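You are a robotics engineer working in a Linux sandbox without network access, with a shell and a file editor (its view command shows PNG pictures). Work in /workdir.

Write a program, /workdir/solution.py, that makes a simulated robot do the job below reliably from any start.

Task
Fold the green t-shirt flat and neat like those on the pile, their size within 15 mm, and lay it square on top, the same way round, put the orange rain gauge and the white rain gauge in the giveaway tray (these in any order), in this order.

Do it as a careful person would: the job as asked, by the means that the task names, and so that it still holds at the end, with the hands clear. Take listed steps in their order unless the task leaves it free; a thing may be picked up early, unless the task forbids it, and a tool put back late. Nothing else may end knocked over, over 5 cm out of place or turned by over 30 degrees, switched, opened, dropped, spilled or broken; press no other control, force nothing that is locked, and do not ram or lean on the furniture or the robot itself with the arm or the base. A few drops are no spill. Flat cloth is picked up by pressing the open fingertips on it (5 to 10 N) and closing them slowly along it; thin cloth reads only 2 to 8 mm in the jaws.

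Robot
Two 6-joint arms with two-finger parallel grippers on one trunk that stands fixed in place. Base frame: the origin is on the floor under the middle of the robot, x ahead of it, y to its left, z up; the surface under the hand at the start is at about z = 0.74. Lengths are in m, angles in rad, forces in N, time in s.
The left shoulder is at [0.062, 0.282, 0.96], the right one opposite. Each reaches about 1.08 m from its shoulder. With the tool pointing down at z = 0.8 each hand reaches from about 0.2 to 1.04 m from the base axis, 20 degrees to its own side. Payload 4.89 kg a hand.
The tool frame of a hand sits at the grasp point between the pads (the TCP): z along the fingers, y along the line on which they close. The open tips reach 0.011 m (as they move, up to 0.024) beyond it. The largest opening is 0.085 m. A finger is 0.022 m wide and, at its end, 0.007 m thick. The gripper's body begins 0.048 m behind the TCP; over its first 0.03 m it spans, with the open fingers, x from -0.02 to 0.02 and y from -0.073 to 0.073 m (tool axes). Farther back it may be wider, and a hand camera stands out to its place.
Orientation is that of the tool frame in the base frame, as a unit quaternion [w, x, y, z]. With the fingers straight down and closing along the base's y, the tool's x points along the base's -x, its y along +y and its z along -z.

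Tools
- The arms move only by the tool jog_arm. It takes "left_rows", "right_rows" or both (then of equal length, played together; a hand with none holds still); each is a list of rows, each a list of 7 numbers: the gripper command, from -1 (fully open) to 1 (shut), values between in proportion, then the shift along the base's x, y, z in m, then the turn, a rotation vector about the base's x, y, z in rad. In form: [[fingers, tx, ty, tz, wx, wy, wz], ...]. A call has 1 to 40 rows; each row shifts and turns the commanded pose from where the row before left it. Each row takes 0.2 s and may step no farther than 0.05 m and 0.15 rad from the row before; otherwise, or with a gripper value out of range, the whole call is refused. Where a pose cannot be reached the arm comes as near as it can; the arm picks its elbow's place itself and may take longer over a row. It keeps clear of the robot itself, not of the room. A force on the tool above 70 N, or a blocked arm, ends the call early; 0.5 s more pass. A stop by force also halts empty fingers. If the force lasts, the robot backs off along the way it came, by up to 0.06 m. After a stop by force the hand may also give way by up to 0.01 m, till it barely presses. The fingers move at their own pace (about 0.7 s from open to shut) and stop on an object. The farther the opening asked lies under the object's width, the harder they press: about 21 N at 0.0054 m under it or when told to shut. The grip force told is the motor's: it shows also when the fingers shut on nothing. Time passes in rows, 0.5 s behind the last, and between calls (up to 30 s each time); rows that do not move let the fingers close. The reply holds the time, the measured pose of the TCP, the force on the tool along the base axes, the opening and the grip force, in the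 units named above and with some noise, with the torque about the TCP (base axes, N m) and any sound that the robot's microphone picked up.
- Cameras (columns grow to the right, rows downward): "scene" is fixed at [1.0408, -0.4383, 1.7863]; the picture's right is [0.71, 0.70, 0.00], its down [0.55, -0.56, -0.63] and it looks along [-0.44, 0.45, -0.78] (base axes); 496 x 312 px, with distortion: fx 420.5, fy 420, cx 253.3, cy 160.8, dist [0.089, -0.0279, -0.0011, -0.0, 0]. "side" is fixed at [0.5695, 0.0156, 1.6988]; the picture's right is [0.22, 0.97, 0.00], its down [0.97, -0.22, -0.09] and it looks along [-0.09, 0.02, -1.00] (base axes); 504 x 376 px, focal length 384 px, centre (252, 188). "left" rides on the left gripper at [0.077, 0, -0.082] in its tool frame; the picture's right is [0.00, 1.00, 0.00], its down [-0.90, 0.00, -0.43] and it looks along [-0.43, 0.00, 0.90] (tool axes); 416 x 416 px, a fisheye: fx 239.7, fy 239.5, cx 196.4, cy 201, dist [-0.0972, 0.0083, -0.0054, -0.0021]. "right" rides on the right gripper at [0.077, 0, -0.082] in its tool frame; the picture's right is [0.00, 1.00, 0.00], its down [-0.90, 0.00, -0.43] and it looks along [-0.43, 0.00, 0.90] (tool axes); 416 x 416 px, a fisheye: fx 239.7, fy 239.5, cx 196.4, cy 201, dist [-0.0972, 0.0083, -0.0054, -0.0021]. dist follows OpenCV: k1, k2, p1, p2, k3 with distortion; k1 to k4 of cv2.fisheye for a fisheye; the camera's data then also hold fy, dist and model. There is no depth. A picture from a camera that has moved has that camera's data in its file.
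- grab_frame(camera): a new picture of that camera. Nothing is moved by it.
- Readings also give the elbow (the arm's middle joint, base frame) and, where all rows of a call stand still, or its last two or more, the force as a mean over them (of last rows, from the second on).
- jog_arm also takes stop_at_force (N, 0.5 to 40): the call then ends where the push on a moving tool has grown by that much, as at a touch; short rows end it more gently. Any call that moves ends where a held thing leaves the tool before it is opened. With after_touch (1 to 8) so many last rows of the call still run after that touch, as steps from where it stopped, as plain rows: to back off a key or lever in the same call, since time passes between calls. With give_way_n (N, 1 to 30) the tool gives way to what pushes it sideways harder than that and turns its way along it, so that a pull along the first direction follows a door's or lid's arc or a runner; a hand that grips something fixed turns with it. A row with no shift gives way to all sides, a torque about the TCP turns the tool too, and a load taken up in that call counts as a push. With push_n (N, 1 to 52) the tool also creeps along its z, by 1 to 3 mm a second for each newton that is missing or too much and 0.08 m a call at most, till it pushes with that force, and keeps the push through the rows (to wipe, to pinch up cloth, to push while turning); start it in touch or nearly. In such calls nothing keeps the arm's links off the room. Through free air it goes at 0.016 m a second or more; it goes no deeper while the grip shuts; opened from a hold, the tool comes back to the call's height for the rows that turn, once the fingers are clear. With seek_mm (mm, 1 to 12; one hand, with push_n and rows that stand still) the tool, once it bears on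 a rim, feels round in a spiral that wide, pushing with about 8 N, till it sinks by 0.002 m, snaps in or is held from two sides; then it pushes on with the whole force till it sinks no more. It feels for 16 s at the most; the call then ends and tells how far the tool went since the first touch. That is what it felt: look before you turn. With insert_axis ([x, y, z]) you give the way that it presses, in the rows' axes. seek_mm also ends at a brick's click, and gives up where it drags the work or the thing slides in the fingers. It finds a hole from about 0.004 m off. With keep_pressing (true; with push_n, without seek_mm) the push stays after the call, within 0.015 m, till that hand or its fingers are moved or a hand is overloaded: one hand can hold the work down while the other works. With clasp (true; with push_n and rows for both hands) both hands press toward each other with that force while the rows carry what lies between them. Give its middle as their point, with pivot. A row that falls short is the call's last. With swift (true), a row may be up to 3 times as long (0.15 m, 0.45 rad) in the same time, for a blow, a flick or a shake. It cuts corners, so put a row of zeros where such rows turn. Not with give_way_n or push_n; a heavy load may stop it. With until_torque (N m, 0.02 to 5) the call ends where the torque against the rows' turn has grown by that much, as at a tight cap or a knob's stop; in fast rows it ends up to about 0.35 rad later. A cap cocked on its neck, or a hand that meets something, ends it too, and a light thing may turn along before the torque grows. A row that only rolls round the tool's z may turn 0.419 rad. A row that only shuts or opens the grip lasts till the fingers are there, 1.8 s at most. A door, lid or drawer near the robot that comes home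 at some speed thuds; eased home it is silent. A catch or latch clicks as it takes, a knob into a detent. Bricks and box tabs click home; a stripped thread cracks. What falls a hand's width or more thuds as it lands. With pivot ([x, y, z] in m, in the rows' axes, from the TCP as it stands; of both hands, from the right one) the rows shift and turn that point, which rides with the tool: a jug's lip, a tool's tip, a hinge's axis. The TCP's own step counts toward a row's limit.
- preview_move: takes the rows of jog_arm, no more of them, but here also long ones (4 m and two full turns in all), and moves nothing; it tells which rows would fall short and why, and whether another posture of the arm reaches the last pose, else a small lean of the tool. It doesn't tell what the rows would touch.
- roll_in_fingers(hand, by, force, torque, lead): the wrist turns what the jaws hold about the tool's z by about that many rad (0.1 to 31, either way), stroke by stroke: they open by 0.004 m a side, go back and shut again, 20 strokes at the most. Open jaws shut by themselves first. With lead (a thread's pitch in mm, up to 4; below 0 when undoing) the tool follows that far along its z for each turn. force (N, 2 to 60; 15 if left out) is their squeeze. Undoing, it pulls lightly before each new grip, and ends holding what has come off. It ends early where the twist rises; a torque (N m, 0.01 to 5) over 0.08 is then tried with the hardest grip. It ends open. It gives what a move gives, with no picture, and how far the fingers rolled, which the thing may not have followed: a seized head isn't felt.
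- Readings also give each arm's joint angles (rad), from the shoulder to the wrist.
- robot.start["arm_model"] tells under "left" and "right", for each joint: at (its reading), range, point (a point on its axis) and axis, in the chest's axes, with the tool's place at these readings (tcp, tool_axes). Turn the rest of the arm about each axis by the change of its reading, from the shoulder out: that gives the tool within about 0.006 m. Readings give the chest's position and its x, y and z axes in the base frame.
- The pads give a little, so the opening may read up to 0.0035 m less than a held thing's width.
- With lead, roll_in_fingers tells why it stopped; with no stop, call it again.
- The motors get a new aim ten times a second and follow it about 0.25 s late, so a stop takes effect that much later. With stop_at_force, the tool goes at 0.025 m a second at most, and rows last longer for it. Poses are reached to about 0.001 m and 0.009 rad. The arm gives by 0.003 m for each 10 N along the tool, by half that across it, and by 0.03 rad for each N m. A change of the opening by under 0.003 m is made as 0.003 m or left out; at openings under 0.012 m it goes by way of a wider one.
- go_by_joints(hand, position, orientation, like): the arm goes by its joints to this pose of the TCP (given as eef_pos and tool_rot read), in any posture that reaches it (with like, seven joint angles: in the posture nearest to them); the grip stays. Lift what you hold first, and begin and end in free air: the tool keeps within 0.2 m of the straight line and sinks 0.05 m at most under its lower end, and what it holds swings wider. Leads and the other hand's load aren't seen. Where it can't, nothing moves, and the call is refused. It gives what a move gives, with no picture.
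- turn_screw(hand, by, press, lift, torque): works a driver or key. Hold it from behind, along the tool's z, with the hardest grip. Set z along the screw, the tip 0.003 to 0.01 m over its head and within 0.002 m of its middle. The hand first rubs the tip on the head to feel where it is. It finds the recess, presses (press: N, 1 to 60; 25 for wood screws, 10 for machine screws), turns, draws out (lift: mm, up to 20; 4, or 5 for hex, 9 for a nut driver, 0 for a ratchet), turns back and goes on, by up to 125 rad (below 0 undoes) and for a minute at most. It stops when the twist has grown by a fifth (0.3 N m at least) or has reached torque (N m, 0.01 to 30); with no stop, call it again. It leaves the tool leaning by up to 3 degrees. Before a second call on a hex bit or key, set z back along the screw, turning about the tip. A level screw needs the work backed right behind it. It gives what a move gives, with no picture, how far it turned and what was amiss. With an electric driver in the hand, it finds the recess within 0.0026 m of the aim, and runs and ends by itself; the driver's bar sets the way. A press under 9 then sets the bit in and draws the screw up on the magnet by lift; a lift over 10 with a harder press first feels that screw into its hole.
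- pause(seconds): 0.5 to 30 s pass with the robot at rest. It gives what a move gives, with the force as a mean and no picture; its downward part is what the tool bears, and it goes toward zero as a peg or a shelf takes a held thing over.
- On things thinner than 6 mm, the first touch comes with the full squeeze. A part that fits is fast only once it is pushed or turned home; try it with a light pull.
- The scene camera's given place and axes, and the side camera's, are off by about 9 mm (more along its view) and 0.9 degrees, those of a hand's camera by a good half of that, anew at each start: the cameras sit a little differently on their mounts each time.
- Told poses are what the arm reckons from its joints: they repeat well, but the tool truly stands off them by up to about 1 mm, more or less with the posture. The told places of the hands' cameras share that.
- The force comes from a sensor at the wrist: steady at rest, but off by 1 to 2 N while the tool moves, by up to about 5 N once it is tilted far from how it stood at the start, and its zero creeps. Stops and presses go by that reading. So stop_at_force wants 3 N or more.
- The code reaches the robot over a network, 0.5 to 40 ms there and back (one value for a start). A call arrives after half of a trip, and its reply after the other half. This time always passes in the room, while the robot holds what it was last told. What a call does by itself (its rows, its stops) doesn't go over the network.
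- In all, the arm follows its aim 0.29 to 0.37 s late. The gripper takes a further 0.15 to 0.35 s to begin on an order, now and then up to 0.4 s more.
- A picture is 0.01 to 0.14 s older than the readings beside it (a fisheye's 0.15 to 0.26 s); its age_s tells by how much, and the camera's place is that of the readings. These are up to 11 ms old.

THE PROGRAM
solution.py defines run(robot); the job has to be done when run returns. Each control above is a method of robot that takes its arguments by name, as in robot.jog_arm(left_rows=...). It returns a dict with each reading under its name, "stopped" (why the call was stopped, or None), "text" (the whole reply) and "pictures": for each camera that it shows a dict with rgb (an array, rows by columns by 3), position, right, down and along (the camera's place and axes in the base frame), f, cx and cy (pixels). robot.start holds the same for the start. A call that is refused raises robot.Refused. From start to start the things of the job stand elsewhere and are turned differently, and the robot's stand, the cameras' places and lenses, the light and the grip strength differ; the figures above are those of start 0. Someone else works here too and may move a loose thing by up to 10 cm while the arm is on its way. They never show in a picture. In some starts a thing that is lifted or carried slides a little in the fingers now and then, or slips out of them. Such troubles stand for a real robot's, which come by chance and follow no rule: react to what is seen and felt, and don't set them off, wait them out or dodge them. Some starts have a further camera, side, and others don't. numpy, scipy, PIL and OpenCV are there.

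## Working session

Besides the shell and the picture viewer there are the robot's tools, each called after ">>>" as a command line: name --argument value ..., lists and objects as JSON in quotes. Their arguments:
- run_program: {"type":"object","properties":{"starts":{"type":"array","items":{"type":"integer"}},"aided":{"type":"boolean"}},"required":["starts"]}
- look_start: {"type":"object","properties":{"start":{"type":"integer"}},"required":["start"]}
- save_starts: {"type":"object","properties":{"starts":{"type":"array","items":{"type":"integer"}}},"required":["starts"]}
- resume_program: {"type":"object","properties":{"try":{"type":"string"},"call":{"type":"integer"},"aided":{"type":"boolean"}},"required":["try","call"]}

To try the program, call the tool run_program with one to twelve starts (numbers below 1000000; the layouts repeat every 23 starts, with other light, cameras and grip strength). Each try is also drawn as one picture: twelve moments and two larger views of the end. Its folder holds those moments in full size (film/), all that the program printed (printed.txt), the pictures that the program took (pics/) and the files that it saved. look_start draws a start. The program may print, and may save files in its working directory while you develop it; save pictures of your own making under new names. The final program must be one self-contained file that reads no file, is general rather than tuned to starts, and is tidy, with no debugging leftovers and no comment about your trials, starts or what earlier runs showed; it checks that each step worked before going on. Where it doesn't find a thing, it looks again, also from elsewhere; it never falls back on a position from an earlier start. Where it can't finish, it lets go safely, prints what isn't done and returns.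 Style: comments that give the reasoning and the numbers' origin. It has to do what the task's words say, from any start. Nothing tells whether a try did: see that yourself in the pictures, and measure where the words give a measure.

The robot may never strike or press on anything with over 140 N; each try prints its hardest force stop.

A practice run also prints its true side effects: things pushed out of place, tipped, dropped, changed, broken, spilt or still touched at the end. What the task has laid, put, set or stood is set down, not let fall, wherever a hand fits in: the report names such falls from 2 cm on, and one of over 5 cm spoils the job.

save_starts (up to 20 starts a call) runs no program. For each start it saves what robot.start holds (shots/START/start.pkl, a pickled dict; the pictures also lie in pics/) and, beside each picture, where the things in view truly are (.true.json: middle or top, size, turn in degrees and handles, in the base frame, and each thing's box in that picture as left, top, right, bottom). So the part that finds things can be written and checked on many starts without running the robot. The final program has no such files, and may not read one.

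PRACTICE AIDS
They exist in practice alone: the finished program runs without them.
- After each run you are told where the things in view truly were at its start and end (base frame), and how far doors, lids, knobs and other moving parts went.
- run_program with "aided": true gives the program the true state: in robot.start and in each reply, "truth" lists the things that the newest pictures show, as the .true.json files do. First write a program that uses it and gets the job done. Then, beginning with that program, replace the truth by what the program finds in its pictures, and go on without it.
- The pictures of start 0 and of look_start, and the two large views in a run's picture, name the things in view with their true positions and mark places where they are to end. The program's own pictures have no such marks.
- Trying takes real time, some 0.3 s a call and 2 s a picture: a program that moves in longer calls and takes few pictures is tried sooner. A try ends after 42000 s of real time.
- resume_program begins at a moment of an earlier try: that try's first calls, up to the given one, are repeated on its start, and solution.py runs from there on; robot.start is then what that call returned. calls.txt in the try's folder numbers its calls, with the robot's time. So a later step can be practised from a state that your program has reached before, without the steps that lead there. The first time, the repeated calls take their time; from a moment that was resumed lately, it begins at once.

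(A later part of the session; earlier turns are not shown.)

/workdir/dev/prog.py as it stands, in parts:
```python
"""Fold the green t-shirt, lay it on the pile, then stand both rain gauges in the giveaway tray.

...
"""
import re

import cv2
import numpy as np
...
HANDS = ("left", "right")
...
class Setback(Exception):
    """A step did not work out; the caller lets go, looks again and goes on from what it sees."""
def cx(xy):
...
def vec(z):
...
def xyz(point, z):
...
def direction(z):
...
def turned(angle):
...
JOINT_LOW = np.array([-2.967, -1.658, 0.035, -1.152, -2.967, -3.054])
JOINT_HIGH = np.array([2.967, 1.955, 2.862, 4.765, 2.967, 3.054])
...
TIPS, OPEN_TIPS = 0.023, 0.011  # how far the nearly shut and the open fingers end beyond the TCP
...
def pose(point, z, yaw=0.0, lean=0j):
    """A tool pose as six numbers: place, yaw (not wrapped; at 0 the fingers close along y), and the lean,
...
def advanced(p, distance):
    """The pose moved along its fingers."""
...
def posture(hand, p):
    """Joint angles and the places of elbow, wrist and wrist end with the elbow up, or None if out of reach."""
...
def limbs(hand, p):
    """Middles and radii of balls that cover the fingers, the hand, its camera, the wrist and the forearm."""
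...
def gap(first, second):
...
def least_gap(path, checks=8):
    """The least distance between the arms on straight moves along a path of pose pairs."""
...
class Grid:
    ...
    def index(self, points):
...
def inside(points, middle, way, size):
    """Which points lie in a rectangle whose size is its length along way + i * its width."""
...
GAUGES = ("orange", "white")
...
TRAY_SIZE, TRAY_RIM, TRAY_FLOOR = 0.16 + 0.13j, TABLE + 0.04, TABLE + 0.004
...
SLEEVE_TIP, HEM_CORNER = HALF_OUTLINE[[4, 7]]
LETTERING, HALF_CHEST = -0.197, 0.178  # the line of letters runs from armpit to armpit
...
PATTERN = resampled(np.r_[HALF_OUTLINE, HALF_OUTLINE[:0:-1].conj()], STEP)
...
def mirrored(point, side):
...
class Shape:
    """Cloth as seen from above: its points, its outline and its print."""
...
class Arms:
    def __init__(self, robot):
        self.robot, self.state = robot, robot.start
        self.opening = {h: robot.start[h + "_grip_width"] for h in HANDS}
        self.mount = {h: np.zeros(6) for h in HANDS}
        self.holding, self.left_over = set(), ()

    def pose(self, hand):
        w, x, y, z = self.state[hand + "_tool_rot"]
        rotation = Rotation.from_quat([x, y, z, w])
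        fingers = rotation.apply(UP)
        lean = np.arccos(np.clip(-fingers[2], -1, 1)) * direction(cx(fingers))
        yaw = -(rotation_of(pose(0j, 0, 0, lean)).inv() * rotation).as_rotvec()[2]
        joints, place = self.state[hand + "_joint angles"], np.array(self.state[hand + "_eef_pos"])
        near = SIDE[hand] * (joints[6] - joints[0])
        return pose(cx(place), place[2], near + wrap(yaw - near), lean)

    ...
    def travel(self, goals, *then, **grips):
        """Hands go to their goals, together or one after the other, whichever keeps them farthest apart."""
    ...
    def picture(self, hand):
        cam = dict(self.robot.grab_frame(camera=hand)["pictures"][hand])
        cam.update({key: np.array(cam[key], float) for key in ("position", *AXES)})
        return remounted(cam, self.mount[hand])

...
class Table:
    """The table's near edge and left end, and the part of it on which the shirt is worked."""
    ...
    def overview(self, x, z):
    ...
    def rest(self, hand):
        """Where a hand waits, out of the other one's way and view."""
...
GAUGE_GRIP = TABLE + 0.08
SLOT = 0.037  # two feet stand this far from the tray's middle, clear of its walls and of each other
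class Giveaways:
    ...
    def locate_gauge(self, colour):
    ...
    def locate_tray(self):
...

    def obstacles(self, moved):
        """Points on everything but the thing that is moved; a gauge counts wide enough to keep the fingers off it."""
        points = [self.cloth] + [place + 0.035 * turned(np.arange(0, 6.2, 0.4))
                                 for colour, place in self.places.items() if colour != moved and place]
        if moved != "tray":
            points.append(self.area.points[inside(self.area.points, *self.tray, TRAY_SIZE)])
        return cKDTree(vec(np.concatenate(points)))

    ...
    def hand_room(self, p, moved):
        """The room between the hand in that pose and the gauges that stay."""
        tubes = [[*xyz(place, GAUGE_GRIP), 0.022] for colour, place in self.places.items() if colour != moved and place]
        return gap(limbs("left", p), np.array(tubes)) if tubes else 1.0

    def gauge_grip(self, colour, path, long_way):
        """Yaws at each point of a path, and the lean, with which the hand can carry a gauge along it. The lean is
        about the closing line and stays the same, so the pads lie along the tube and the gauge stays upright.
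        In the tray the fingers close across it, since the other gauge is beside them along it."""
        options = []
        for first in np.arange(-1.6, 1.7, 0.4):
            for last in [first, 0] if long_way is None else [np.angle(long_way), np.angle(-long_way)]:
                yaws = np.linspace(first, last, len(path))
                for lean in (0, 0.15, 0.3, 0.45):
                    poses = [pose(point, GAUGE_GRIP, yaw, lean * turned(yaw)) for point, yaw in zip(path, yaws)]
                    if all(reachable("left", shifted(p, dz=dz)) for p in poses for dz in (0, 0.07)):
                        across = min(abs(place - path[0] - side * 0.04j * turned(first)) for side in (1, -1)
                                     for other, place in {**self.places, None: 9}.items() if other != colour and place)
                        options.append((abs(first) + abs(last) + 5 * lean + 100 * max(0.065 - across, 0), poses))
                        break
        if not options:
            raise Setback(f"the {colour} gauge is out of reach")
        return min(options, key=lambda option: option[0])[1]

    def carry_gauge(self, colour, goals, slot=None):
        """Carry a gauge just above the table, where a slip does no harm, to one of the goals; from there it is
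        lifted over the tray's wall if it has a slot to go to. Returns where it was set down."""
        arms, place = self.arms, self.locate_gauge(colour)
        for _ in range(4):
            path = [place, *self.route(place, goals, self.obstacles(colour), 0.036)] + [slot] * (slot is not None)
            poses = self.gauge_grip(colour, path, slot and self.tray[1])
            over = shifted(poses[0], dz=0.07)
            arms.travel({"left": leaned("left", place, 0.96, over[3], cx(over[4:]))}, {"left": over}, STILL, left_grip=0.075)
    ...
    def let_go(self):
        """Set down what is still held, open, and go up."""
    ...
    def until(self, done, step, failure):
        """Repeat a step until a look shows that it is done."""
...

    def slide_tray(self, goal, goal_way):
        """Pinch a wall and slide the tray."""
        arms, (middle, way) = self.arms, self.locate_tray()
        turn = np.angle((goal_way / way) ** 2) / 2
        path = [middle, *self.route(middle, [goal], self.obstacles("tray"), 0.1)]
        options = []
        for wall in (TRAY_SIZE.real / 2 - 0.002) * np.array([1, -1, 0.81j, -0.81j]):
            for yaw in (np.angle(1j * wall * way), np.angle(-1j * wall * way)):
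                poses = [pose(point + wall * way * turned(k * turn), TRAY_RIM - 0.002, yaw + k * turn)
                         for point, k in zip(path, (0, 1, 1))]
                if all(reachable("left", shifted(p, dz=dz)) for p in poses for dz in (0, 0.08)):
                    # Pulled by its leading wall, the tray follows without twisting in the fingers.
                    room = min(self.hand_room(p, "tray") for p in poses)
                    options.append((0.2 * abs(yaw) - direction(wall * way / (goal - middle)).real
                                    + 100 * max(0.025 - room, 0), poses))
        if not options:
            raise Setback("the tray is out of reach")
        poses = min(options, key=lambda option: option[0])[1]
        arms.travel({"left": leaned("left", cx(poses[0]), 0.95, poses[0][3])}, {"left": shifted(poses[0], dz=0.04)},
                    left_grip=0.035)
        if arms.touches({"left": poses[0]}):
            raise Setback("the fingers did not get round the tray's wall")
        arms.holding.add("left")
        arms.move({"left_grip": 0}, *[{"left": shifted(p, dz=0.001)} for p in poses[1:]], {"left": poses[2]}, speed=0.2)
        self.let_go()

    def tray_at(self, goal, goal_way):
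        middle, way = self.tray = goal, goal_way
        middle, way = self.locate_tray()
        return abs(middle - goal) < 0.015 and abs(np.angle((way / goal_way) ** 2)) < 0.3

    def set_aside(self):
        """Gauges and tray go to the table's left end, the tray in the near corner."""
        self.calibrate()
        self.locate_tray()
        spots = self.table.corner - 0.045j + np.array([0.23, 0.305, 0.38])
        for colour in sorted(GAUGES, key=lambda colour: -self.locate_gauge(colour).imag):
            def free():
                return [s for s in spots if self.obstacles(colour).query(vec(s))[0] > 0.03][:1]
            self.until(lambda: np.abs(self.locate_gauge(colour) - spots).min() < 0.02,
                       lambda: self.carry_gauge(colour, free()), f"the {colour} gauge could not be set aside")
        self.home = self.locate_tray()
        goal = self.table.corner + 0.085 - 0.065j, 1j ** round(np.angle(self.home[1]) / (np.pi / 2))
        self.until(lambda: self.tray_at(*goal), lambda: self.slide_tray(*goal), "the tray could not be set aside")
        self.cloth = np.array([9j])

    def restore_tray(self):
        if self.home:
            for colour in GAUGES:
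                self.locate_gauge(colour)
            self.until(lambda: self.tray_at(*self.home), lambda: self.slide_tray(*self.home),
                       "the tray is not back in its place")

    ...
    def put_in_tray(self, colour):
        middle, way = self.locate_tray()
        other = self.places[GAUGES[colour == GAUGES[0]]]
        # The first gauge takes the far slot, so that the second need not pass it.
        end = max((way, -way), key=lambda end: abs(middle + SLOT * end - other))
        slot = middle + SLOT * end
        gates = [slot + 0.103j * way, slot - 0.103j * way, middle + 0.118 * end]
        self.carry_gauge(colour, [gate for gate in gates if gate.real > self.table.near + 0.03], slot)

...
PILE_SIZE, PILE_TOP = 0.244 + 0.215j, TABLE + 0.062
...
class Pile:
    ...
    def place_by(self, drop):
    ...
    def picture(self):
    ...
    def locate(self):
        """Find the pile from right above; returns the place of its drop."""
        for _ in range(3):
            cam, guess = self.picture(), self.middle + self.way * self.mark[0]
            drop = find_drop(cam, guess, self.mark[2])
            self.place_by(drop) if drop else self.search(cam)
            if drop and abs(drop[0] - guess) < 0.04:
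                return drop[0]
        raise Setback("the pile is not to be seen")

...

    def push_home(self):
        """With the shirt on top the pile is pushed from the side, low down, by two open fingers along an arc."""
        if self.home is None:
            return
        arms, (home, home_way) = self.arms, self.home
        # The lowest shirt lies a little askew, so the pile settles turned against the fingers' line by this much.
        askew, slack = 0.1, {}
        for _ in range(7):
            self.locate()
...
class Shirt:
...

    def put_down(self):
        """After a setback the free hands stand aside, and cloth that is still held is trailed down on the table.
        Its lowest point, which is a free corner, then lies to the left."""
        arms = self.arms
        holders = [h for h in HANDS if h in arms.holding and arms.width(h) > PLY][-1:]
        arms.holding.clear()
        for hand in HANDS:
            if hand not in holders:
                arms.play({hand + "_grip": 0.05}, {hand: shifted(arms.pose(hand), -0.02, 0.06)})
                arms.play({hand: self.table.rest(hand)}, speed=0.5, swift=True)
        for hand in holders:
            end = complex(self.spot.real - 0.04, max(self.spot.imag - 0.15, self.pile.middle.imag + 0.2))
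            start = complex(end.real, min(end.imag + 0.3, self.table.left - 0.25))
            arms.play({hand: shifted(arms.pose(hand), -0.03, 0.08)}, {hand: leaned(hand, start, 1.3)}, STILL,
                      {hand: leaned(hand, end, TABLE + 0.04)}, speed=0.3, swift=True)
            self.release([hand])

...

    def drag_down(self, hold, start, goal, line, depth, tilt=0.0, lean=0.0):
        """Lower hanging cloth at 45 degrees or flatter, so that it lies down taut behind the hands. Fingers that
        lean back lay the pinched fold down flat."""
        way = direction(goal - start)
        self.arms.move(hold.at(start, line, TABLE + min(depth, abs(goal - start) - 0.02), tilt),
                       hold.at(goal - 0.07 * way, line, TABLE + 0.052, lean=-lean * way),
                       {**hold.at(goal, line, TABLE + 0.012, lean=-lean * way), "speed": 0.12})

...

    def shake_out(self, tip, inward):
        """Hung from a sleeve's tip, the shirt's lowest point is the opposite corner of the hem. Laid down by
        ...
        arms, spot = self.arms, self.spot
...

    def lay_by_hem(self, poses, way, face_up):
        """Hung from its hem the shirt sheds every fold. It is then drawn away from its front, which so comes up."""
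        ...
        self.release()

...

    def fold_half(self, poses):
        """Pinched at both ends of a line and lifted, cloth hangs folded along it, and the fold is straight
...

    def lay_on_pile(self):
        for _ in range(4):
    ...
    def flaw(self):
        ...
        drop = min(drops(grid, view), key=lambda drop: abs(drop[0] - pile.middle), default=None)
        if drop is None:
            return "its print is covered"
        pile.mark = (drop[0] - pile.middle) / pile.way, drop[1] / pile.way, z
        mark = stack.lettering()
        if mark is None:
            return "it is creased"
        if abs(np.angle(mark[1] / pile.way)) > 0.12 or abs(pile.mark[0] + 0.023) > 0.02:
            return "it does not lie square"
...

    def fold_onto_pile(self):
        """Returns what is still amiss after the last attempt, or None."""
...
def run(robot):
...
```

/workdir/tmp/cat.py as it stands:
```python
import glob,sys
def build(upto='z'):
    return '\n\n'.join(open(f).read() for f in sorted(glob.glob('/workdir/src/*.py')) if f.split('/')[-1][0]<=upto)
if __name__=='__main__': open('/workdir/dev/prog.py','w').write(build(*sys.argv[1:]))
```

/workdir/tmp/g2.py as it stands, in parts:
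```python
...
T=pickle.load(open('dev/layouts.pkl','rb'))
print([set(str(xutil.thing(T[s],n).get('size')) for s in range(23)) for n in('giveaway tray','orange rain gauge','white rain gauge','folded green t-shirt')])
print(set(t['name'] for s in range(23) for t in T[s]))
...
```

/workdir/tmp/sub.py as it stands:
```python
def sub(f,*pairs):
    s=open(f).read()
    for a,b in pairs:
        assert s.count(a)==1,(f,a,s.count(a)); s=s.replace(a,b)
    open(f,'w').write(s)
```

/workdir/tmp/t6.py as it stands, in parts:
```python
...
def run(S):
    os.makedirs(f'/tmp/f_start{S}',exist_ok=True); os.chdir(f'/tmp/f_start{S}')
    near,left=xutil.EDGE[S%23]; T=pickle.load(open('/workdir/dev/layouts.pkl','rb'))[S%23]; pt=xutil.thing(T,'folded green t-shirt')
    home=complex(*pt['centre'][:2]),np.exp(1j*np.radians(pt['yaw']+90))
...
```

View /workdir/start0/pics/000_scene.png

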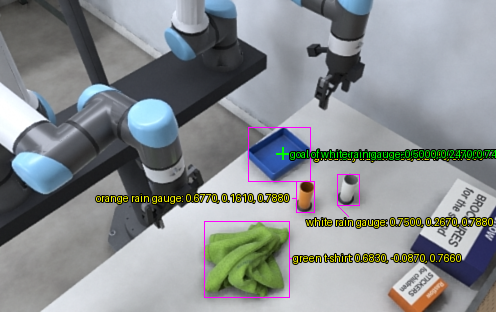

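```bash
cd /workdir; cat > tmp/e1.py <<'EOF'
import sys; sys.path.insert(0,'tmp')
from sub import sub
sub('src/d_things.py',
('''                        across = min(abs(place - path[0] - side * 0.04j * turned(first)) for side in (1, -1)
                                     for other, place in {**self.places, None: 9}.items() if other != colour and place)
''','''                        across = min((abs(place - path[0] - side * 0.04j * turned(first))
                                      for place in self.others(colour) for side in (1, -1)), default=1)
'''),
('''    def obstacles(self, moved):
        """Points on everything but the thing that is moved; a gauge counts wide enough to keep the fingers off it."""
        points = [self.cloth] + [place + 0.035 * turned(np.arange(0, 6.2, 0.4))
                                 for colour, place in self.places.items() if colour != moved and place]
''','''    def others(self, moved):
        return [place for colour, place in self.places.items() if colour != moved and place]

    def obstacles(self, moved):
        """Points on everything but the thing that is moved; a gauge counts wide enough to keep the fingers off it."""
        points = [self.cloth] + [place + 0.035 * turned(np.arange(0, 6.2, 0.4)) for place in self.others(moved)]
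'''),
('''        tubes = [[*xyz(place, GAUGE_GRIP), 0.022] for colour, place in self.places.items() if colour != moved and place]
''','''        tubes = [[*xyz(place, GAUGE_GRIP), 0.022] for place in self.others(moved)]
'''),
('''{"left": poses[2]}, speed=0.2)
        self.let_go()

    def tray_at(self, goal, goal_way):
        middle, way = self.tray = goal, goal_way
        middle, way = self.locate_tray()
''','''{"left": poses[2]}, speed=0.2)
        self.tray = goal, goal_way
        self.let_go()

    def tray_at(self, goal, goal_way):
        middle, way = self.locate_tray()
'''),
("        self.cloth = np.array([9j])\n","        self.cloth = self.cloth[:0]\n"),
('''            for colour in GAUGES:
                self.locate_gauge(colour)
            self.until(''','''            for colour in GAUGES:
                with suppress(Setback):
                    self.locate_gauge(colour)
            self.until('''),
('''        other = self.places[GAUGES[colour == GAUGES[0]]]
        # The first gauge takes the far slot, so that the second need not pass it.
        end = max((way, -way), key=lambda end: abs(middle + SLOT * end - other))
''','''        # The slot farther from the other gauge: the free one, or the one that the other will not have to pass.
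        end = max((way, -way), key=lambda end: sum(abs(middle + SLOT * end - place) for place in self.others(colour)))
'''))
sub('src/a_kinematics.py',("import re\n","import re\nfrom contextlib import suppress\n"))
sub('src/e_pile.py',
('''            self.place_by(drop) if drop else self.search(cam)
            if drop and abs(drop[0] - guess) < 0.04:
                return drop[0]
''','''            if drop is None:
                self.search(cam)
                continue
            self.place_by(drop)
            if abs(drop[0] - guess) < 0.04:
                return drop[0]
'''))
EOF
python tmp/e1.py; python tmp/cat.py
cat > dev/dry.py <<'EOF'
"""Dry run: a stand-in robot that only follows rows, and stubbed perception. Catches typos, unreachable poses and near misses."""
import sys,os,pickle,traceback,time,io
sys.path.insert(0,'/workdir/dev')
import numpy as np, cv2
from scipy.spatial.transform import Rotation as R
import prog as P
from prog import *
EDGE={0:(.4,.6),1:(.3,.5),2:(.55,.45),3:(.4,.5),4:(.4,.5),5:(.6,.55),6:(.25,.55),7:(.3,.5),8:(.2,.5),9:(.35,.55),10:(.2,.8),11:(.4,.6),12:(.45,.45),13:(.4,.6),14:(.25,.45),15:(.4,.6),16:(.25,.65),17:(.25,.45),18:(.25,.65),19:(.65,.45),20:(.6,.8),21:(.35,.55),22:(.55,.45)}
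LAY=pickle.load(open('/workdir/dev/layouts.pkl','rb'))
def thing(T,name):
    t=[t for t in T if t['name']==name and 'centre' in t]
    return max(t,key=lambda t:t['centre'][2]) if t else None
def where():
    return '>'.join('%s:%d'%(f.name,f.lineno) for f in traceback.extract_stack() if 'prog.py' in f.filename and f.name not in('run','attempt','fold','play','move','until','<lambda>','fold_onto_pile'))
class Fake:
    class Refused(Exception): pass
    def __init__(s,S,opt):
        s.start=pickle.load(open(f'/workdir/shots/{S}/start.pkl','rb')); s.s=dict(s.start); T=LAY[S%23]; s.near,s.left=EDGE[S%23]; s.opt=opt
        c=lambda n:complex(*thing(T,n)['centre'][:2])
        s.g={k:c(k+' rain gauge') for k in GAUGES}; s.tray=[c('giveaway tray'),turned(np.radians(thing(T,'giveaway tray')['yaw']))]; s.tray0=list(s.tray)
        s.pile=[c('folded green t-shirt'),turned(np.radians(thing(T,'folded green t-shirt')['yaw']+90))]; s.pile0=list(s.pile); s.heap=c('green t-shirt')
        s.held=None; s.notes={}; s.calls=0; s.pics=0; s.stage='heap'; s.arms=None
    def note(s,k,v):
        if k not in s.notes or v<s.notes[k][0]: s.notes[k]=(round(float(v),3),where())
    def jog_arm(s,**k):
        s.s=dict(s.s); s.calls+=1; H=[h for h in HANDS if h+'_rows' in k]; n=len(k[H[0]+'_rows']); m=3 if k.get('swift') else 1
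        assert 1<=n<=40
        for i in range(n):
            old={h:Arms.pose(type('o',(),{'state':s.s}),h) for h in HANDS}
            for h in H:
                row=k[h+'_rows'][i]; p=np.array(s.s[h+'_eef_pos']); w,x,y,z=s.s[h+'_tool_rot']; r=R.from_quat([x,y,z,w])
                assert np.linalg.norm(row[1:4])<=0.05*m and np.linalg.norm(row[4:])<=0.15*m,(row,where())
                p=p+row[1:4]; r=R.from_rotvec(row[4:])*r; x,y,z,w=r.as_quat(); s.s[h+'_eef_pos']=p.tolist(); s.s[h+'_tool_rot']=[w,x,y,z]
                q=Arms.pose(type('o',(),{'state':s.s}),h); f=posture(h,q)
                if f is None: s.note('unreach',-1)
                else:
                    j=f[0]; o=s.s[h+'_joint angles']; s.s[h+'_joint angles']=[j[0],j[1],0,*j[2:]]
                    lim=min((j-JOINT_LOW).min(),(JOINT_HIGH-j).min())
                    if lim<0: s.note('limit',lim)
                    if abs(j[5]-o[6])>2: s.note('rollover',-1)
                wd=(1-row[0])/2*0.085
                if h=='left':
                    if wd>0.02: s.held=None
                    elif s.held is None and q[2]<0.84:
                        for c in GAUGES:
                            if abs(s.g[c]-cx(q))<0.01: s.held=c
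                        if q[2]>0.774 and q[2]<0.782 and inside(cx(q),*s.tray,TRAY_SIZE+0.01+0.01j): s.held='tray'
                    if s.held in GAUGES: s.g[s.held]=cx(q); wd=0.04
                    if s.held=='tray': t=turned(q[3]-old[h][3]); s.tray=[cx(q)+(s.tray[0]-cx(old[h]))*t,s.tray[1]*t]
                if h=='right' and k.get('push_n'): t=turned(q[3]-old[h][3]); s.pile=[cx(q)+(s.pile[0]-cx(old[h]))*t,s.pile[1]*t]
                s.s[h+'_grip_width']=max(0.005,wd)
            now={h:Arms.pose(type('o',(),{'state':s.s}),h) for h in HANDS}
            if all(posture(h,now[h]) for h in HANDS):
                L={h:limbs(h,now[h]) for h in HANDS}; g=gap(L['left'],L['right'])
                if g<0.02: s.note('gap',g)
                for h in H:
                    B=L[h]; w=where()
                    for c in GAUGES:
                        own=h=='left' and ('carry_gauge' in w or 'let_go' in w) and abs(s.g[c]-cx(now[h]))<0.02
                        g=gap(B,np.array([[*xyz(s.g[c],z),0.021] for z in(0.77,0.815)]))
                        if not own and g<0.012: s.note('gauge',g)
                    top=B[:,2]-B[:,3]
                    if not('slide_tray' in w or 'let_go' in w or 'carry_gauge' in w):
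                        near=inside(cx(B),*s.tray,TRAY_SIZE+0.04+0.04j)
                        if near.any() and top[near].min()<0.785: s.note('tray',top[near].min()-0.78)
                    if not any(x in w for x in('push_home','slide:','lay_on_pile')):
                        near=inside(cx(B),*s.pile,PILE_SIZE+0.04+0.04j)
                        if near.any() and top[near].min()<0.81: s.note('pile',top[near].min()-0.802)
                    if top[3:].min()<0.75: s.note('table',top[3:].min()-0.74)
                    box=(B[:,0]+B[:,3]>s.near+0.56)
                    if box.any() and top[box].min()<0.93: s.note('box',top[box].min())
                    if (B[:,1]+B[:,3]).max()>s.left+0.2: s.note('wall',s.left+0.25-(B[:,1]+B[:,3]).max())
                if s.held in GAUGES:
                    o=[v for c,v in s.g.items() if c!=s.held][0]
                    if abs(o-s.g[s.held])<0.056: s.note('gg',abs(o-s.g[s.held])-0.048)
                    if now['left'][2]<GAUGE_GRIP+0.04 and inside(s.g[s.held],*s.tray,TRAY_SIZE+0.05+0.05j) and not inside(s.g[s.held],*s.tray,TRAY_SIZE-0.06-0.06j): s.note('g-tray',-1)
                if s.held=='tray':
                    for c in GAUGES:
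                        if inside(s.g[c],*s.tray,TRAY_SIZE+0.052+0.052j): s.note('tray-g',-1)
                    if s.stage=='heap' and inside(s.heap+0.13*turned(np.arange(20)),*s.tray,TRAY_SIZE).any(): s.note('tray-heap',-1)
        s.s['clock']+=0.2*n+0.5; s.s['stopped']=None
        return s.s
    def grab_frame(s,camera):
        s.pics+=1; return {'pictures':{camera:dict(position=np.zeros(3),right=np.eye(3)[0],down=np.eye(3)[1],along=np.eye(3)[2])}}
ORIG={k:getattr(Shirt,k) for k in dir(Shirt) if not k.startswith('__')}; CAL=Arms.calibrate; REL=Setback.__init__
def go(S,**opt):
    f=Fake(S,opt); log=[]
    def tinit(t,arms):
        t.arms=arms; f.arms=arms; t.overview(0.48,1.25); t.near,t.left=f.near,f.left; t.cams=t.overview(t.near+0.33,1.2); t.far=t.near+0.55; t.corner=complex(t.near,t.left)
    Table.__init__=tinit
    P.find_gauge=lambda cam,c,places,floor=0:f.g[c] if np.abs(places-f.g[c]).min()<0.01 else None
    P.find_tray=lambda cam,grid,tol:tuple(f.tray)
    def search(p,cam): p.middle,p.way=f.pile; f.P=p
    Pile.search=search; Pile.hides=None
    def fd(cam,near,z):
        p=f.P
        if 'push_home' in where(): f.pile=[p.middle,p.way]
        return f.pile[0]+f.pile[1]*p.mark[0],f.pile[1]*p.mark[1]
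    P.find_drop=fd
    def cal(a,hand,point,z,find):
        n=f.pics; CAL(a,hand,point,z,lambda c,p:None); n=f.pics-n
        if n<7: f.note('cal'+hand,n)
        return point if n>=5 else None
    Arms.calibrate=cal
    def tips(): return [cx(advanced(f.arms.pose(h),TIPS)) for h in HANDS]
    clip=lambda t,lo,hi:PATTERN.real.clip(-t,0)+1j*PATTERN.imag.clip(lo,hi)
    def release(sh,*a,**k):
        w=where(); l,r=tips()
        if 'shake_out' in w and not a and 'put_down' not in w:
            way=turned(np.angle(r-l)-np.angle(mirrored(SLEEVE_TIP-HEM_CORNER,1)))*turned(opt.get('skew',0)); f.stage='flat'; f.at=(l+r)/2-way*(SLEEVE_TIP+HEM_CORNER)/2+0.012*1j*way,way
            if opt.pop('hem',0): f.stage='hem'
        if 'lay_by_hem' in w: way=direction(f.last-(l+r)/2); f.stage='flat'; f.at=(l+r)/2+0.46*way,way
        if 'fold_half' in w: way=direction(l-r)/1j; f.stage='half'; f.at=(l+r)/2+0.235*way,way
        if 'put_down' in w: f.stage='heap'; f.heap=(l if a[0]==['left'] else r)+0.15j
        if 'lay_on_pile' in w and 'put_down' not in w: f.stage='done'
        ORIG['release'](sh,*a,**k)
    Shirt.release=release
    def dd(sh,hold,start,*a,**k): f.last=start; ORIG['drag_down'](sh,hold,start,*a,**k)
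    Shirt.drag_down=dd
    def shape(sh,cam):
        L=None; fr=sys._getframe(1)
        if fr.f_code.co_name=='shake_out':
            if 'start' not in fr.f_locals: Z=sh.spot+np.array([0,-0.3j+0.08,-0.3j-0.1])+opt.get('tail',0)
            else: Z=sh.spot-0.085-0.14j+clip(1,-1,0.15)*np.exp(-2.7j)
        elif f.stage in('heap','done'): Z=f.heap+np.array([0.15j,0.1,-0.1j,-0.1])
        elif f.stage in('flat','hem'): o,w=f.at; Z=o+w*PATTERN; L=(o+w*LETTERING,w) if f.stage=='flat' else None
        else: o,w=f.at; Z=o+w*clip(0.24,-1,1); L=o+w*LETTERING,w
        g=sh.grid; im=np.full((*g.points.shape,3),128,'u1'); cv2.fillPoly(im,[np.moveaxis(g.index(Z),0,-1)[:,::-1].astype('i4')],(100,160,40))
        s=Shape(g,im.astype('f4'),im[...,0]==100); s.shows_print=True; s.lettering=lambda:L; return s
    Shirt.shape=shape
    def flaw(sh):
        sh.arms.travel({'left':sh.table.rest('left')}); sh.pile.picture(); sh.pile.mark=(-0.023+0j,1,0.82); log.append('pile %.2f %.2f -> %.2f %.2f %.2f'%(*vec(f.pile0[0]),*vec(f.pile[0]),np.angle(f.pile[1]/f.pile0[1])))
        return 'test' if opt.pop('flaw',0) else None
    Shirt.flaw=flaw
    def sb(e,*a): log.append('SETBACK %s @%s'%(a[0],where())); REL(e,*a)
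    Setback.__init__=sb
    out=io.StringIO(); so=sys.stdout; sys.stdout=out; t=time.time()
    try: run(f)
    except Exception: log.append(traceback.format_exc()[-700:])
    sys.stdout=so
    ok=all(inside(f.g[c],*f.tray,TRAY_SIZE-0.06-0.06j) for c in GAUGES) and abs(f.tray[0]-f.tray0[0])<0.02 and abs(f.pile[0]-f.pile0[0])<0.02 and f.stage=='done'
    print(S,f.near,'OK' if ok else 'FAIL','t=%d calls=%d pics=%d cpu=%d'%(f.s['clock'],f.calls,f.pics,time.time()-t),*log[:4],sep=' | ')
    for k,v in f.notes.items(): print('      ',k,*v)
    return f
if __name__=='__main__':
    opt=dict((a.split('=')[0],eval(a.split('=')[1])) for a in sys.argv[1:] if '=' in a)
    for S in [int(x) for x in sys.argv[1:] if '=' not in x] or range(23): go(S,**opt)
EOF
timeout 550 python dev/dry.py 0 2 9 2>&1 | cut -c1-420
```

```text
0 | 0.4 | FAIL | t=577 calls=262 pics=85 cpu=6 | SETBACK the shirt would not fold in half @halve:1281
       gauge -0.013 set_aside:860>carry_gauge:794
       gg -0.048 set_aside:860>carry_gauge:794
2 | 0.55 | FAIL | t=578 calls=262 pics=85 cpu=7 | SETBACK the shirt would not fold in half @halve:1281
       gauge -0.017 set_aside:860>carry_gauge:794
       gg -0.048 set_aside:860>carry_gauge:794
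9 | 0.35 | FAIL | t=575 calls=262 pics=85 cpu=6 | SETBACK the shirt would not fold in half @halve:1281
       gauge -0.013 set_aside:860>carry_gauge:794
       gg -0.048 set_aside:860>carry_gauge:794
```

```bash
cd /workdir; python - <<'EOF'
import sys; sys.path.insert(0,'tmp')
from sub import sub
sub('src/d_things.py',("place + 0.035 * turned(np.arange(0, 6.2, 0.4)) for place in self.others(moved)]","place + 0.035 * np.r_[0, turned(np.arange(0, 6.2, 0.4))] for place in self.others(moved)]"))
sub('dev/dry.py',("s.lettering=lambda:L; return s","s.lettering=lambda:L\n        if opt.get('v'): print(f.stage,np.round(getattr(f,'at',0),2),np.round(s.middle,2),np.round(tips(),2),file=sys.stderr)\n        return s"))
EOF
python tmp/cat.py; timeout 550 python dev/dry.py 0 v=1 2>&1 | cut -c1-220 | head -12; sed -n 1,200p old/cloth.py | grep -n "def shake_out" -A48; grep SHIRT runs/017_start9/log.txt | cut -c1-250
```

```text
heap 0 (0.68-0.07j) [0.6 +0.45j 0.65-0.18j]
heap 0 (0.68-0.07j) [0.6+0.45j 0.7-0.07j]
heap 0 (0.64-0.2j) [0.68+0.08j 0.63-0.4j ]
heap 0 (0.78-0.02j) [0.83+0.15j 0.6 -0.1j ]
flat [ 0.12-0.09j -0.52-0.85j] (0.38+0.12j) [0.6+0.45j 0.7-0.07j]
flat [ 0.12-0.09j -0.52-0.85j] (0.38+0.12j) [0.6 +0.45j 0.38+0.12j]
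flat [ 0.12-0.09j -0.52-0.85j] (0.64-0.2j) [0.68+0.08j 0.63-0.4j ]
flat [ 0.12-0.09j -0.52-0.85j] (0.78-0.02j) [0.83+0.15j 0.6 -0.1j ]
flat [ 0.12-0.09j -0.52-0.85j] (0.38+0.12j) [0.6+0.45j 0.4+0.12j]
flat [ 0.12-0.09j -0.52-0.85j] (0.64-0.2j) [0.68+0.08j 0.63-0.4j ]
flat [ 0.12-0.09j -0.52-0.85j] (0.78-0.02j) [0.83+0.15j 0.6 -0.1j ]
flat [ 0.12-0.09j -0.52-0.85j] (0.38+0.12j) [0.6+0.45j 0.4+0.12j]
134:    def shake_out(self, tip, inward):
135-        """Hung from a sleeve's tip, the shirt's lowest point is the opposite corner of the hem. Laid down by
136-        these two it shows the other sleeve; hung from that sleeve and the hem's corner it falls open."""
137-        spot = self.spot
138-        self.pinch({"right": (tip + 0.016 * inward, 1j * inward)})
139-
140-        def right(dy, z):
141-            return {"right": leaned("right", xyz(spot - 0.02 + 1j * dy, z), 0)}
142-        self.move({"right": shifted(self.held["right"], dz=0.08)},
143-                  {**right(0.1, 1.36), "left": pose(xyz(spot - 0.05 + 0.47j, 1.05)), "speed": 0.4}, {"time": 0.6},
144-                  {**right(0.0, 1.25), "speed": 0.3}, {**right(-0.26, 1.165), "speed": 0.3},
145-                  {**right(-0.4, 0.98), "left": leaned("left", xyz(spot + 0.03 + 0.08j, 1.1), 0), "speed": 0.3},
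146-                  {"time": 0.2}, swift=True)
147-        tip, inward = self.shape(self.arms.picture("left")).tip(1j)
148-        self.pinch({"left": (tip + 0.018 * inward, 1j * inward)})
149-        self.held = {h: pose(self.arms.pose(h)[:3]) for h in HANDS}
150-        start = self.hang(spot - 0.15 - 0.05j, 0.42j, 1.117)
151-        self.move(STILL, self.carried(start, 0.42j, 1.057),
152-                  {**self.carried(start + 0.33, 0.42j, TABLE + 0.027), "speed": 0.25})
153-        self.release(["right"])
154-        self.move({"left": leaned("left", self.arms.pose("left")[:3], 0, (0, -0.4))}, swift=True)
155-        self.held["left"] = self.arms.pose("left")
156-        shirt = self.look(spot - 0.05 - 0.1j, 1.17)
157-        side, origin, turn, misfit = shirt.sleeve()
158-        guess = origin + turn * mirrored(SLEEVE_TIP, side)
159-        if misfit > 0.012 or guess.imag < start.imag:
160-            raise Setback("no free sleeve shows beside the hem")
161-        tip, inward = shirt.tip(turn * mirrored(0.1 + 1j, side), guess)
162-        self.pinch({"right": (tip + 0.018 * inward, 1j * inward)}, turn=np.angle(1j / (cx(self.held["left"]) - tip)))
163-        line, z = direction(0.28 + 1j), TABLE + 0.507
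164-        start = self.hang(spot + 0.33 + 0.06j, 0.28 * line, z, 0.05)
165-        if self.arms.move(self.carried(start, 0.335 * line, z, 0.05), stop_at_force=3):
166-            line *= abs(cx(self.arms.pose("left") - self.arms.pose("right"))) - 0.03
167-        else:
168-            line *= 0.335
169-        self.drag_down(start, line, -1, 0.497, 0.033, tilt=0.05)
170-        self.release()
171-
172-    def draw_nearer(self, tip, inward):
173-        """The left hand draws a tip that the right one cannot reach toward the table's near edge."""
174-        self.move({"right": pose(xyz(self.spot - 0.1 - 0.35j, 1.05))}, speed=0.6, swift=True)
175-        self.pinch({"left": (tip + 0.016 * inward, 1j * inward)})
176-        p = self.held["left"]
177-        goal = complex(self.near + 0.08, min(tip.imag, 0.42 - self.near / 2.5))
178-        self.move({"left": shifted(p, dz=0.03)}, {"left": pose(xyz(goal, p[2] + 0.03), p[3])},
179-                  {"left": pose(xyz(goal, TABLE + 0.03), p[3])})
180-        self.release(["left"])
181-
182-    def lay_by_shoulders(self, origin, turn, face_up):
SHIRT fold_shirt open 0.2 own [[0.587, -0.245, 0.746], [0.619, -0.202, 0.742], [0.65, -0.264, 0.741], [0.663, -0.085, 0.747]] neck [0.689, -0.197, 0.742] top 0.82 {}
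SHIRT shake_out open 0.37 own [[0.526, -0.228, 0.746], [0.602, 0.005, 0.742], [0.524, -0.119, 0.741], [0.587, -0.402, 0.968]] neck [0.599, -0.379, 0.742] top 0.974 {}
SHIRT shake_out open 0.53 own [[0.546, 0.004, 0.742], [0.769, 0.152, 0.772], [0.437, 0.071, 0.748], [0.794, -0.252, 0.746]] neck [0.538, -0.191, 0.742] top 0.792 {}
SHIRT fold_shirt open 0.82 own [[0.726, 0.256, 0.748], [0.441, 0.216, 0.745], [0.344, -0.107, 0.75], [0.864, -0.09, 0.749]] neck [0.594, -0.13, 0.742] top 0.774 {}
SHIRT fold_shirt open 0.5 own [[0.761, -0.087, 0.742], [0.438, -0.076, 0.742], [0.42, -0.012, 0.743], [0.772, 0.01, 0.744]] neck [0.582, -0.112, 0.744] top 0.773 {}
SHIRT spy open 0.09 own [[0.668, -0.331, 1.129], [0.666, -0.306, 0.917], [0.578, -0.333, 0.826], [0.587, -0.3, 1.057]] neck [0.674, -0.369, 1.095] top 1.204 {}
```

```bash
cd /workdir; python - <<'EOF'
import sys; sys.path.insert(0,'tmp')
from sub import sub
sub('dev/dry.py',("mirrored(SLEEVE_TIP-HEM_CORNER,1)","mirrored(SLEEVE_TIP-HEM_CORNER,-1)"),("way*(SLEEVE_TIP+HEM_CORNER)/2+0.012*1j*way","way*np.conj(SLEEVE_TIP+HEM_CORNER)/2+0.012j*way"))
EOF
timeout 570 python dev/dry.py 2>&1 | cut -c1-330
```

```text
0 | 0.4 | OK | t=213 calls=130 pics=66 cpu=2 | pile 0.65 -0.53 -> 0.64 -0.29 -0.40
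1 | 0.3 | OK | t=214 calls=130 pics=66 cpu=2 | pile 0.51 -0.61 -> 0.54 -0.45 -0.27
2 | 0.55 | OK | t=240 calls=141 pics=71 cpu=3 | pile 0.86 -0.69 -> 0.69 -0.39 0.18
       gap 0.009 halve:1271>fold_half:1239>hang:1115
3 | 0.4 | OK | t=228 calls=136 pics=69 cpu=2 | pile 0.64 -0.70 -> 0.64 -0.36 -0.57
4 | 0.4 | OK | t=225 calls=136 pics=69 cpu=3 | pile 0.69 -0.65 -> 0.66 -0.41 0.00
5 | 0.6 | FAIL | t=295 calls=162 pics=62 cpu=10 | SETBACK there is no way to reach the cloth there @halve:1277>shake_out:1144>pinch:1067 | SETBACK there is no place at which both hands reach the pile @lay_on_pile:1326>fetch_pile:1316 | SETBACK there is no place at which both hands reach the pile @lay_on_pile:1326>fetch_pile:1316
       gap 0.006 halve:1271>fold_half:1239>hang:1115
       pile -0.008 take_off_pile:1363>pinch:1071>travel:592
       tray-heap -1.0 restore_tray:872>slide_tray:844
6 | 0.25 | OK | t=209 calls=125 pics=64 cpu=2 | pile 0.48 -0.56 -> 0.51 -0.46 -0.17
7 | 0.3 | OK | t=220 calls=131 pics=67 cpu=2 | pile 0.60 -0.58 -> 0.66 -0.44 -0.10
       box 0.91 lay_on_pile:1333>release:1088
8 | 0.2 | OK | t=218 calls=131 pics=67 cpu=2 | pile 0.47 -0.72 -> 0.46 -0.36 -0.60
       gauge -0.001 set_aside:864>slide_tray:844
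9 | 0.35 | OK | t=219 calls=131 pics=67 cpu=2 | pile 0.57 -0.65 -> 0.57 -0.39 -0.43
10 | 0.2 | OK | t=257 calls=152 pics=73 cpu=4 | pile 0.47 -0.32 -> 0.48 -0.23 -0.33
       box 0.799 push_home:989>travel:592
       limit -0.193 push_home:990
       unreach -1.0 push_home:989>travel:592
11 | 0.4 | OK | t=215 calls=131 pics=67 cpu=2 | pile 0.68 -0.50 -> 0.66 -0.28 -0.37
12 | 0.45 | OK | t=221 calls=132 pics=68 cpu=2 | pile 0.63 -0.78 -> 0.71 -0.42 -0.45
13 | 0.4 | OK | t=206 calls=125 pics=64 cpu=2 | pile 0.65 -0.49 -> 0.68 -0.41 -0.14
14 | 0.25 | OK | t=217 calls=130 pics=66 cpu=2 | pile 0.50 -0.65 -> 0.51 -0.35 -0.50
15 | 0.4 | OK | t=219 calls=131 pics=67 cpu=3 | pile 0.68 -0.47 -> 0.66 -0.29 -0.50
16 | 0.25 | OK | t=208 calls=124 pics=63 cpu=2 | pile 0.54 -0.50 -> 0.55 -0.44 0.10
17 | 0.25 | OK | t=221 calls=131 pics=67 cpu=2 | pile 0.57 -0.77 -> 0.65 -0.39 -0.02
       box 0.895 lay_on_pile:1333>release:1088
18 | 0.25 | OK | t=216 calls=129 pics=65 cpu=2 | pile 0.44 -0.55 -> 0.47 -0.37 -0.31
19 | 0.65 | OK | t=229 calls=137 pics=68 cpu=5 | SETBACK there is no way to reach the cloth there @halve:1277>shake_out:1144>pinch:1067 | pile 0.93 -0.69 -> 0.87 -0.31 -0.77
       table 0.002 halve:1271>fold_half:1240>drag_down:1122
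       unreach -1.0 push_home:989>travel:592
20 | 0.6 | OK | t=232 calls=137 pics=67 cpu=3 | pile 0.93 -0.37 -> 0.90 -0.29 -0.26
       unreach -1.0 push_home:989>travel:592
21 | 0.35 | OK | t=218 calls=130 pics=66 cpu=2 | pile 0.54 -0.67 -> 0.55 -0.43 -0.36
22 | 0.55 | OK | t=225 calls=131 pics=67 cpu=3 | pile 0.80 -0.72 -> 0.89 -0.30 -0.12
       gap 0.009 halve:1271>fold_half:1239>hang:1115
       unreach -1.0 push_home:989>travel:592
```

```bash
cd /workdir; cat > tmp/d1.py <<'EOF'
import sys; sys.path.insert(0,'/workdir/dev')
from dry import *
np.set_printoptions(precision=2,suppress=True,linewidth=200)
key=sys.argv[1]; PL=Arms.play
def play(a,*steps,**k):
    w=where()
    if key in w:
        print(w,file=sys.stderr); now={h:a.pose(h) for h in HANDS}
        for s in steps:
            new={h:s.get(h,now[h]) for h in HANDS}
            if all(v is not None for v in new.values()): print('   ',new['left'],new['right'],'%.3f'%least_gap([now,new]),file=sys.stderr)
            else: print('   ',new,file=sys.stderr)
            now=new
    return PL(a,*steps,**k)
Arms.play=play
opt=dict((a.split('=')[0],eval(a.split('=')[1])) for a in sys.argv[2:] if '=' in a)
for S in [x for x in sys.argv[2:] if '=' not in x]: go(int(S),**opt)
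EOF
python tmp/d1.py fold_half 5 2>&1 | cut -c1-200 | head -32;  python tmp/d1.py push_home 10 22 2>&1 | cut -c1-200 | grep -A3 "push_home:9[89]" | cut -c1-200| head -60
```

```text
halve:1271>fold_half:1235>pinch:1071>travel:592
    [0.75 0.42 1.04 0.   0.   0.  ] [ 0.67 -0.01  0.84  0.    0.34  0.  ] 0.300
    [ 0.96 -0.01  0.84  0.    0.5   0.  ] [ 0.67 -0.01  0.84  0.    0.34  0.  ] 0.052
    [ 0.96 -0.01  0.78  0.    0.5   0.  ] [ 0.67 -0.01  0.78  0.    0.34  0.  ] 0.052
    [ 0.96 -0.01  0.76  0.    0.5   0.  ] [ 0.67 -0.01  0.76  0.    0.34  0.  ] 0.052
    [ 0.96 -0.01  0.76  0.    0.5   0.  ] [ 0.67 -0.01  0.76  0.    0.34  0.  ] 0.052
halve:1271>fold_half:1239>hang:1115
    [ 0.96 -0.03  0.96  0.    0.59 -0.03] [ 0.67 -0.04  0.96  0.    0.34  0.  ] 0.032
    [ 0.96 -0.14  1.03  0.    1.   -0.23] [ 0.67 -0.14  1.04  0.    0.64  0.  ] 0.006
    [ 0.96 -0.14  1.03  0.    1.   -0.23] [ 0.67 -0.14  1.04  0.    0.64  0.  ] 0.006
halve:1271>fold_half:1240>drag_down:1122
    [ 0.96 -0.14  0.98  0.    0.96 -0.2 ] [ 0.67 -0.14  0.99  0.    0.64  0.  ] 0.007
    [ 0.97  0.14  0.81  0.    0.5  -0.5 ] [ 0.68  0.14  0.81  0.    0.34 -0.5 ] 0.014
    [ 0.97  0.21  0.77  0.    0.5  -0.5 ] [ 0.68  0.21  0.77  0.    0.34 -0.5 ] 0.030
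halve:1271>fold_half:1241>release:1088
    [ 0.97  0.21  0.77  0.    0.5  -0.5 ] [ 0.68  0.21  0.77  0.    0.34 -0.5 ] 0.030
    [ 0.95  0.22  0.8   0.    0.5  -0.5 ] [ 0.66  0.22  0.8   0.    0.34 -0.5 ] 0.024
    [ 0.95  0.22  0.85  0.    0.5  -0.5 ] [ 0.66  0.22  0.85  0.    0.38 -0.47] 0.024
halve:1271>fold_half:1235>pinch:1071>travel:592
    [ 0.75  0.42  1.04 -0.    0.    0.  ] [ 0.67 -0.01  0.84  0.    0.34  0.  ] 0.285
    [ 0.96 -0.01  0.84  0.    0.5   0.  ] [ 0.67 -0.01  0.84  0.    0.34  0.  ] 0.052
    [ 0.96 -0.01  0.78  0.    0.5   0.  ] [ 0.67 -0.01  0.78  0.    0.34  0.  ] 0.052
    [ 0.96 -0.01  0.76  0.    0.5   0.  ] [ 0.67 -0.01  0.76  0.    0.34  0.  ] 0.052
    [ 0.96 -0.01  0.76  0.    0.5   0.  ] [ 0.67 -0.01  0.76  0.    0.34  0.  ] 0.052
halve:1271>fold_half:1239>hang:1115
    [ 0.96 -0.03  0.96  0.    0.59 -0.03] [ 0.67 -0.04  0.96  0.    0.34  0.  ] 0.032
    [ 0.96 -0.14  1.03  0.    1.   -0.23] [ 0.67 -0.14  1.04  0.    0.64  0.  ] 0.006
    [ 0.96 -0.14  1.03  0.    1.   -0.23] [ 0.67 -0.14  1.04  0.    0.64  0.  ] 0.006
halve:1271>fold_half:1240>drag_down:1122
    [ 0.96 -0.14  0.98  0.    0.96 -0.2 ] [ 0.67 -0.14  0.99  0.    0.64  0.  ] 0.007
    [ 0.97  0.14  0.81  0.    0.5  -0.5 ] [ 0.68  0.14  0.81  0.    0.34 -0.5 ] 0.014
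    [ 0.97  0.21  0.77  0.    0.5  -0.5 ] [ 0.68  0.21  0.77  0.    0.34 -0.5 ] 0.030
push_home:989>travel:592
    [ 0.5   0.65  1.04  0.    0.   -0.  ] [ 0.47 -0.08  0.95 -1.44  0.05 -0.4 ] 0.483
    [ 0.5   0.65  1.04  0.    0.   -0.  ] [ 0.47 -0.08  0.76 -1.44  0.05 -0.4 ] 0.488
push_home:990
    [ 0.5   0.65  1.04  0.    0.   -0.  ] [ 0.48 -0.12  0.76 -1.44  0.05 -0.4 ] 0.543
    [ 0.5   0.65  1.04  0.    0.   -0.  ] [ 0.46 -0.15  0.76 -1.37  0.08 -0.39] 0.577
    [ 0.5   0.65  1.04  0.    0.   -0.  ] [ 0.45 -0.17  0.76 -1.3   0.11 -0.39] 0.604
--
push_home:991
    [ 0.5   0.65  1.04  0.    0.   -0.  ] [ 0.44 -0.17  0.76 -1.24  0.13 -0.38] 0.625
    [ 0.5   0.65  1.04  0.    0.   -0.  ] [ 0.44 -0.17  0.95 -1.24  0.13 -0.38] 0.543
push_home:993>locate:935>picture:930>view:605>travel:592
    [ 0.5   0.65  1.04  0.    0.   -0.  ] [ 0.51 -0.32  1.06  0.    0.    0.  ] 0.562
    [ 0.5   0.65  1.04  0.    0.   -0.  ] [ 0.51 -0.32  1.06  0.    0.    0.  ] 0.715
push_home:972>locate:935>picture:930>view:605>travel:592
--
push_home:989>travel:592
    [ 0.5   0.65  1.04  0.    0.   -0.  ] [ 0.64 -0.28  0.95 -2.81 -0.38 -0.13] 0.722
    [ 0.5   0.65  1.04  0.    0.   -0.  ] [ 0.64 -0.28  0.76 -2.81 -0.38 -0.13] 0.756
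push_home:990
    [ 0.5   0.65  1.04  0.    0.   -0.  ] [ 0.6  -0.28  0.76 -2.81 -0.38 -0.13] 0.772
    [ 0.5   0.65  1.04  0.    0.   -0.  ] [ 0.6  -0.28  0.76 -2.79 -0.38 -0.14] 0.770
push_home:991
    [ 0.5   0.65  1.04  0.    0.   -0.  ] [ 0.63 -0.28  0.76 -2.79 -0.38 -0.14] 0.770
    [ 0.5   0.65  1.04  0.    0.   -0.  ] [ 0.63 -0.28  0.95 -2.79 -0.38 -0.14] 0.752
push_home:993>locate:935>picture:930>view:605>travel:592
    [ 0.5   0.65  1.04  0.    0.   -0.  ] [ 0.51 -0.32  1.06  0.    0.    0.  ] 0.713
    [ 0.5   0.65  1.04  0.    0.   -0.  ] [ 0.51 -0.32  1.06  0.    0.    0.  ] 0.713
push_home:972>locate:935>picture:930>view:605>travel:592
--
push_home:989>travel:592
    [ 0.5   0.65  1.04  0.    0.   -0.  ] [ 0.51 -0.46  0.95  1.92 -0.14  0.38] 0.732
    [ 0.5   0.65  1.04  0.    0.   -0.  ] [ 0.51 -0.46  0.76  1.92 -0.14  0.38] 0.765
push_home:990
    [ 0.5   0.65  1.04  0.    0.   -0.  ] [ 0.5  -0.43  0.76  1.92 -0.14  0.38] 0.829
    [ 0.5   0.65  1.04  0.    0.   -0.  ] [ 0.5  -0.43  0.76  1.92 -0.14  0.38] 0.829
push_home:991
    [ 0.5   0.65  1.04  0.    0.   -0.  ] [ 0.51 -0.46  0.76  1.92 -0.14  0.38] 0.830
    [ 0.5   0.65  1.04  0.    0.   -0.  ] [ 0.51 -0.46  0.95  1.92 -0.14  0.38] 0.757
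push_home:993>locate:935>picture:930>view:605>travel:592
    [ 0.5   0.65  1.04  0.    0.   -0.  ] [ 0.51 -0.32  1.06  0.    0.    0.  ] 0.712
    [ 0.5   0.65  1.04  0.    0.   -0.  ] [ 0.51 -0.32  1.06  0.    0.    0.  ] 0.712
push_home:972>locate:935>picture:930>view:605>travel:592
--
push_home:989>travel:592
    [ 0.5   0.65  1.04  0.    0.   -0.  ] [ 0.31 -0.36  0.95  0.35  0.38  0.14] 0.585
    [ 0.5   0.65  1.04  0.    0.   -0.  ] [ 0.31 -0.36  0.76  0.35  0.38  0.14] 0.571
push_home:990
    [ 0.5   0.65  1.04  0.    0.   -0.  ] [ 0.34 -0.35  0.76  0.35  0.38  0.14] 0.766
    [ 0.5   0.65  1.04  0.    0.   -0.  ] [ 0.34 -0.35  0.76  0.35  0.38  0.14] 0.769
push_home:991
    [ 0.5   0.65  1.04  0.    0.   -0.  ] [ 0.31 -0.36  0.76  0.35  0.38  0.14] 0.767
    [ 0.5   0.65  1.04  0.    0.   -0.  ] [ 0.31 -0.36  0.95  0.35  0.38  0.14] 0.586
push_home:993>locate:935>picture:930>view:605>travel:592
    [ 0.5   0.65  1.04  0.    0.   -0.  ] [ 0.51 -0.31  1.06  0.    0.    0.  ] 0.653
    [ 0.5   0.65  1.04  0.    0.   -0.  ] [ 0.51 -0.31  1.06  0.    0.    0.  ] 0.712
push_home:972>locate:935>picture:930>view:605>travel:592
--
push_home:989>travel:592
    [ 0.5   0.65  1.04  0.    0.   -0.  ] [ 0.43 -0.17  0.95 -1.22  0.14 -0.38] 0.536
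```

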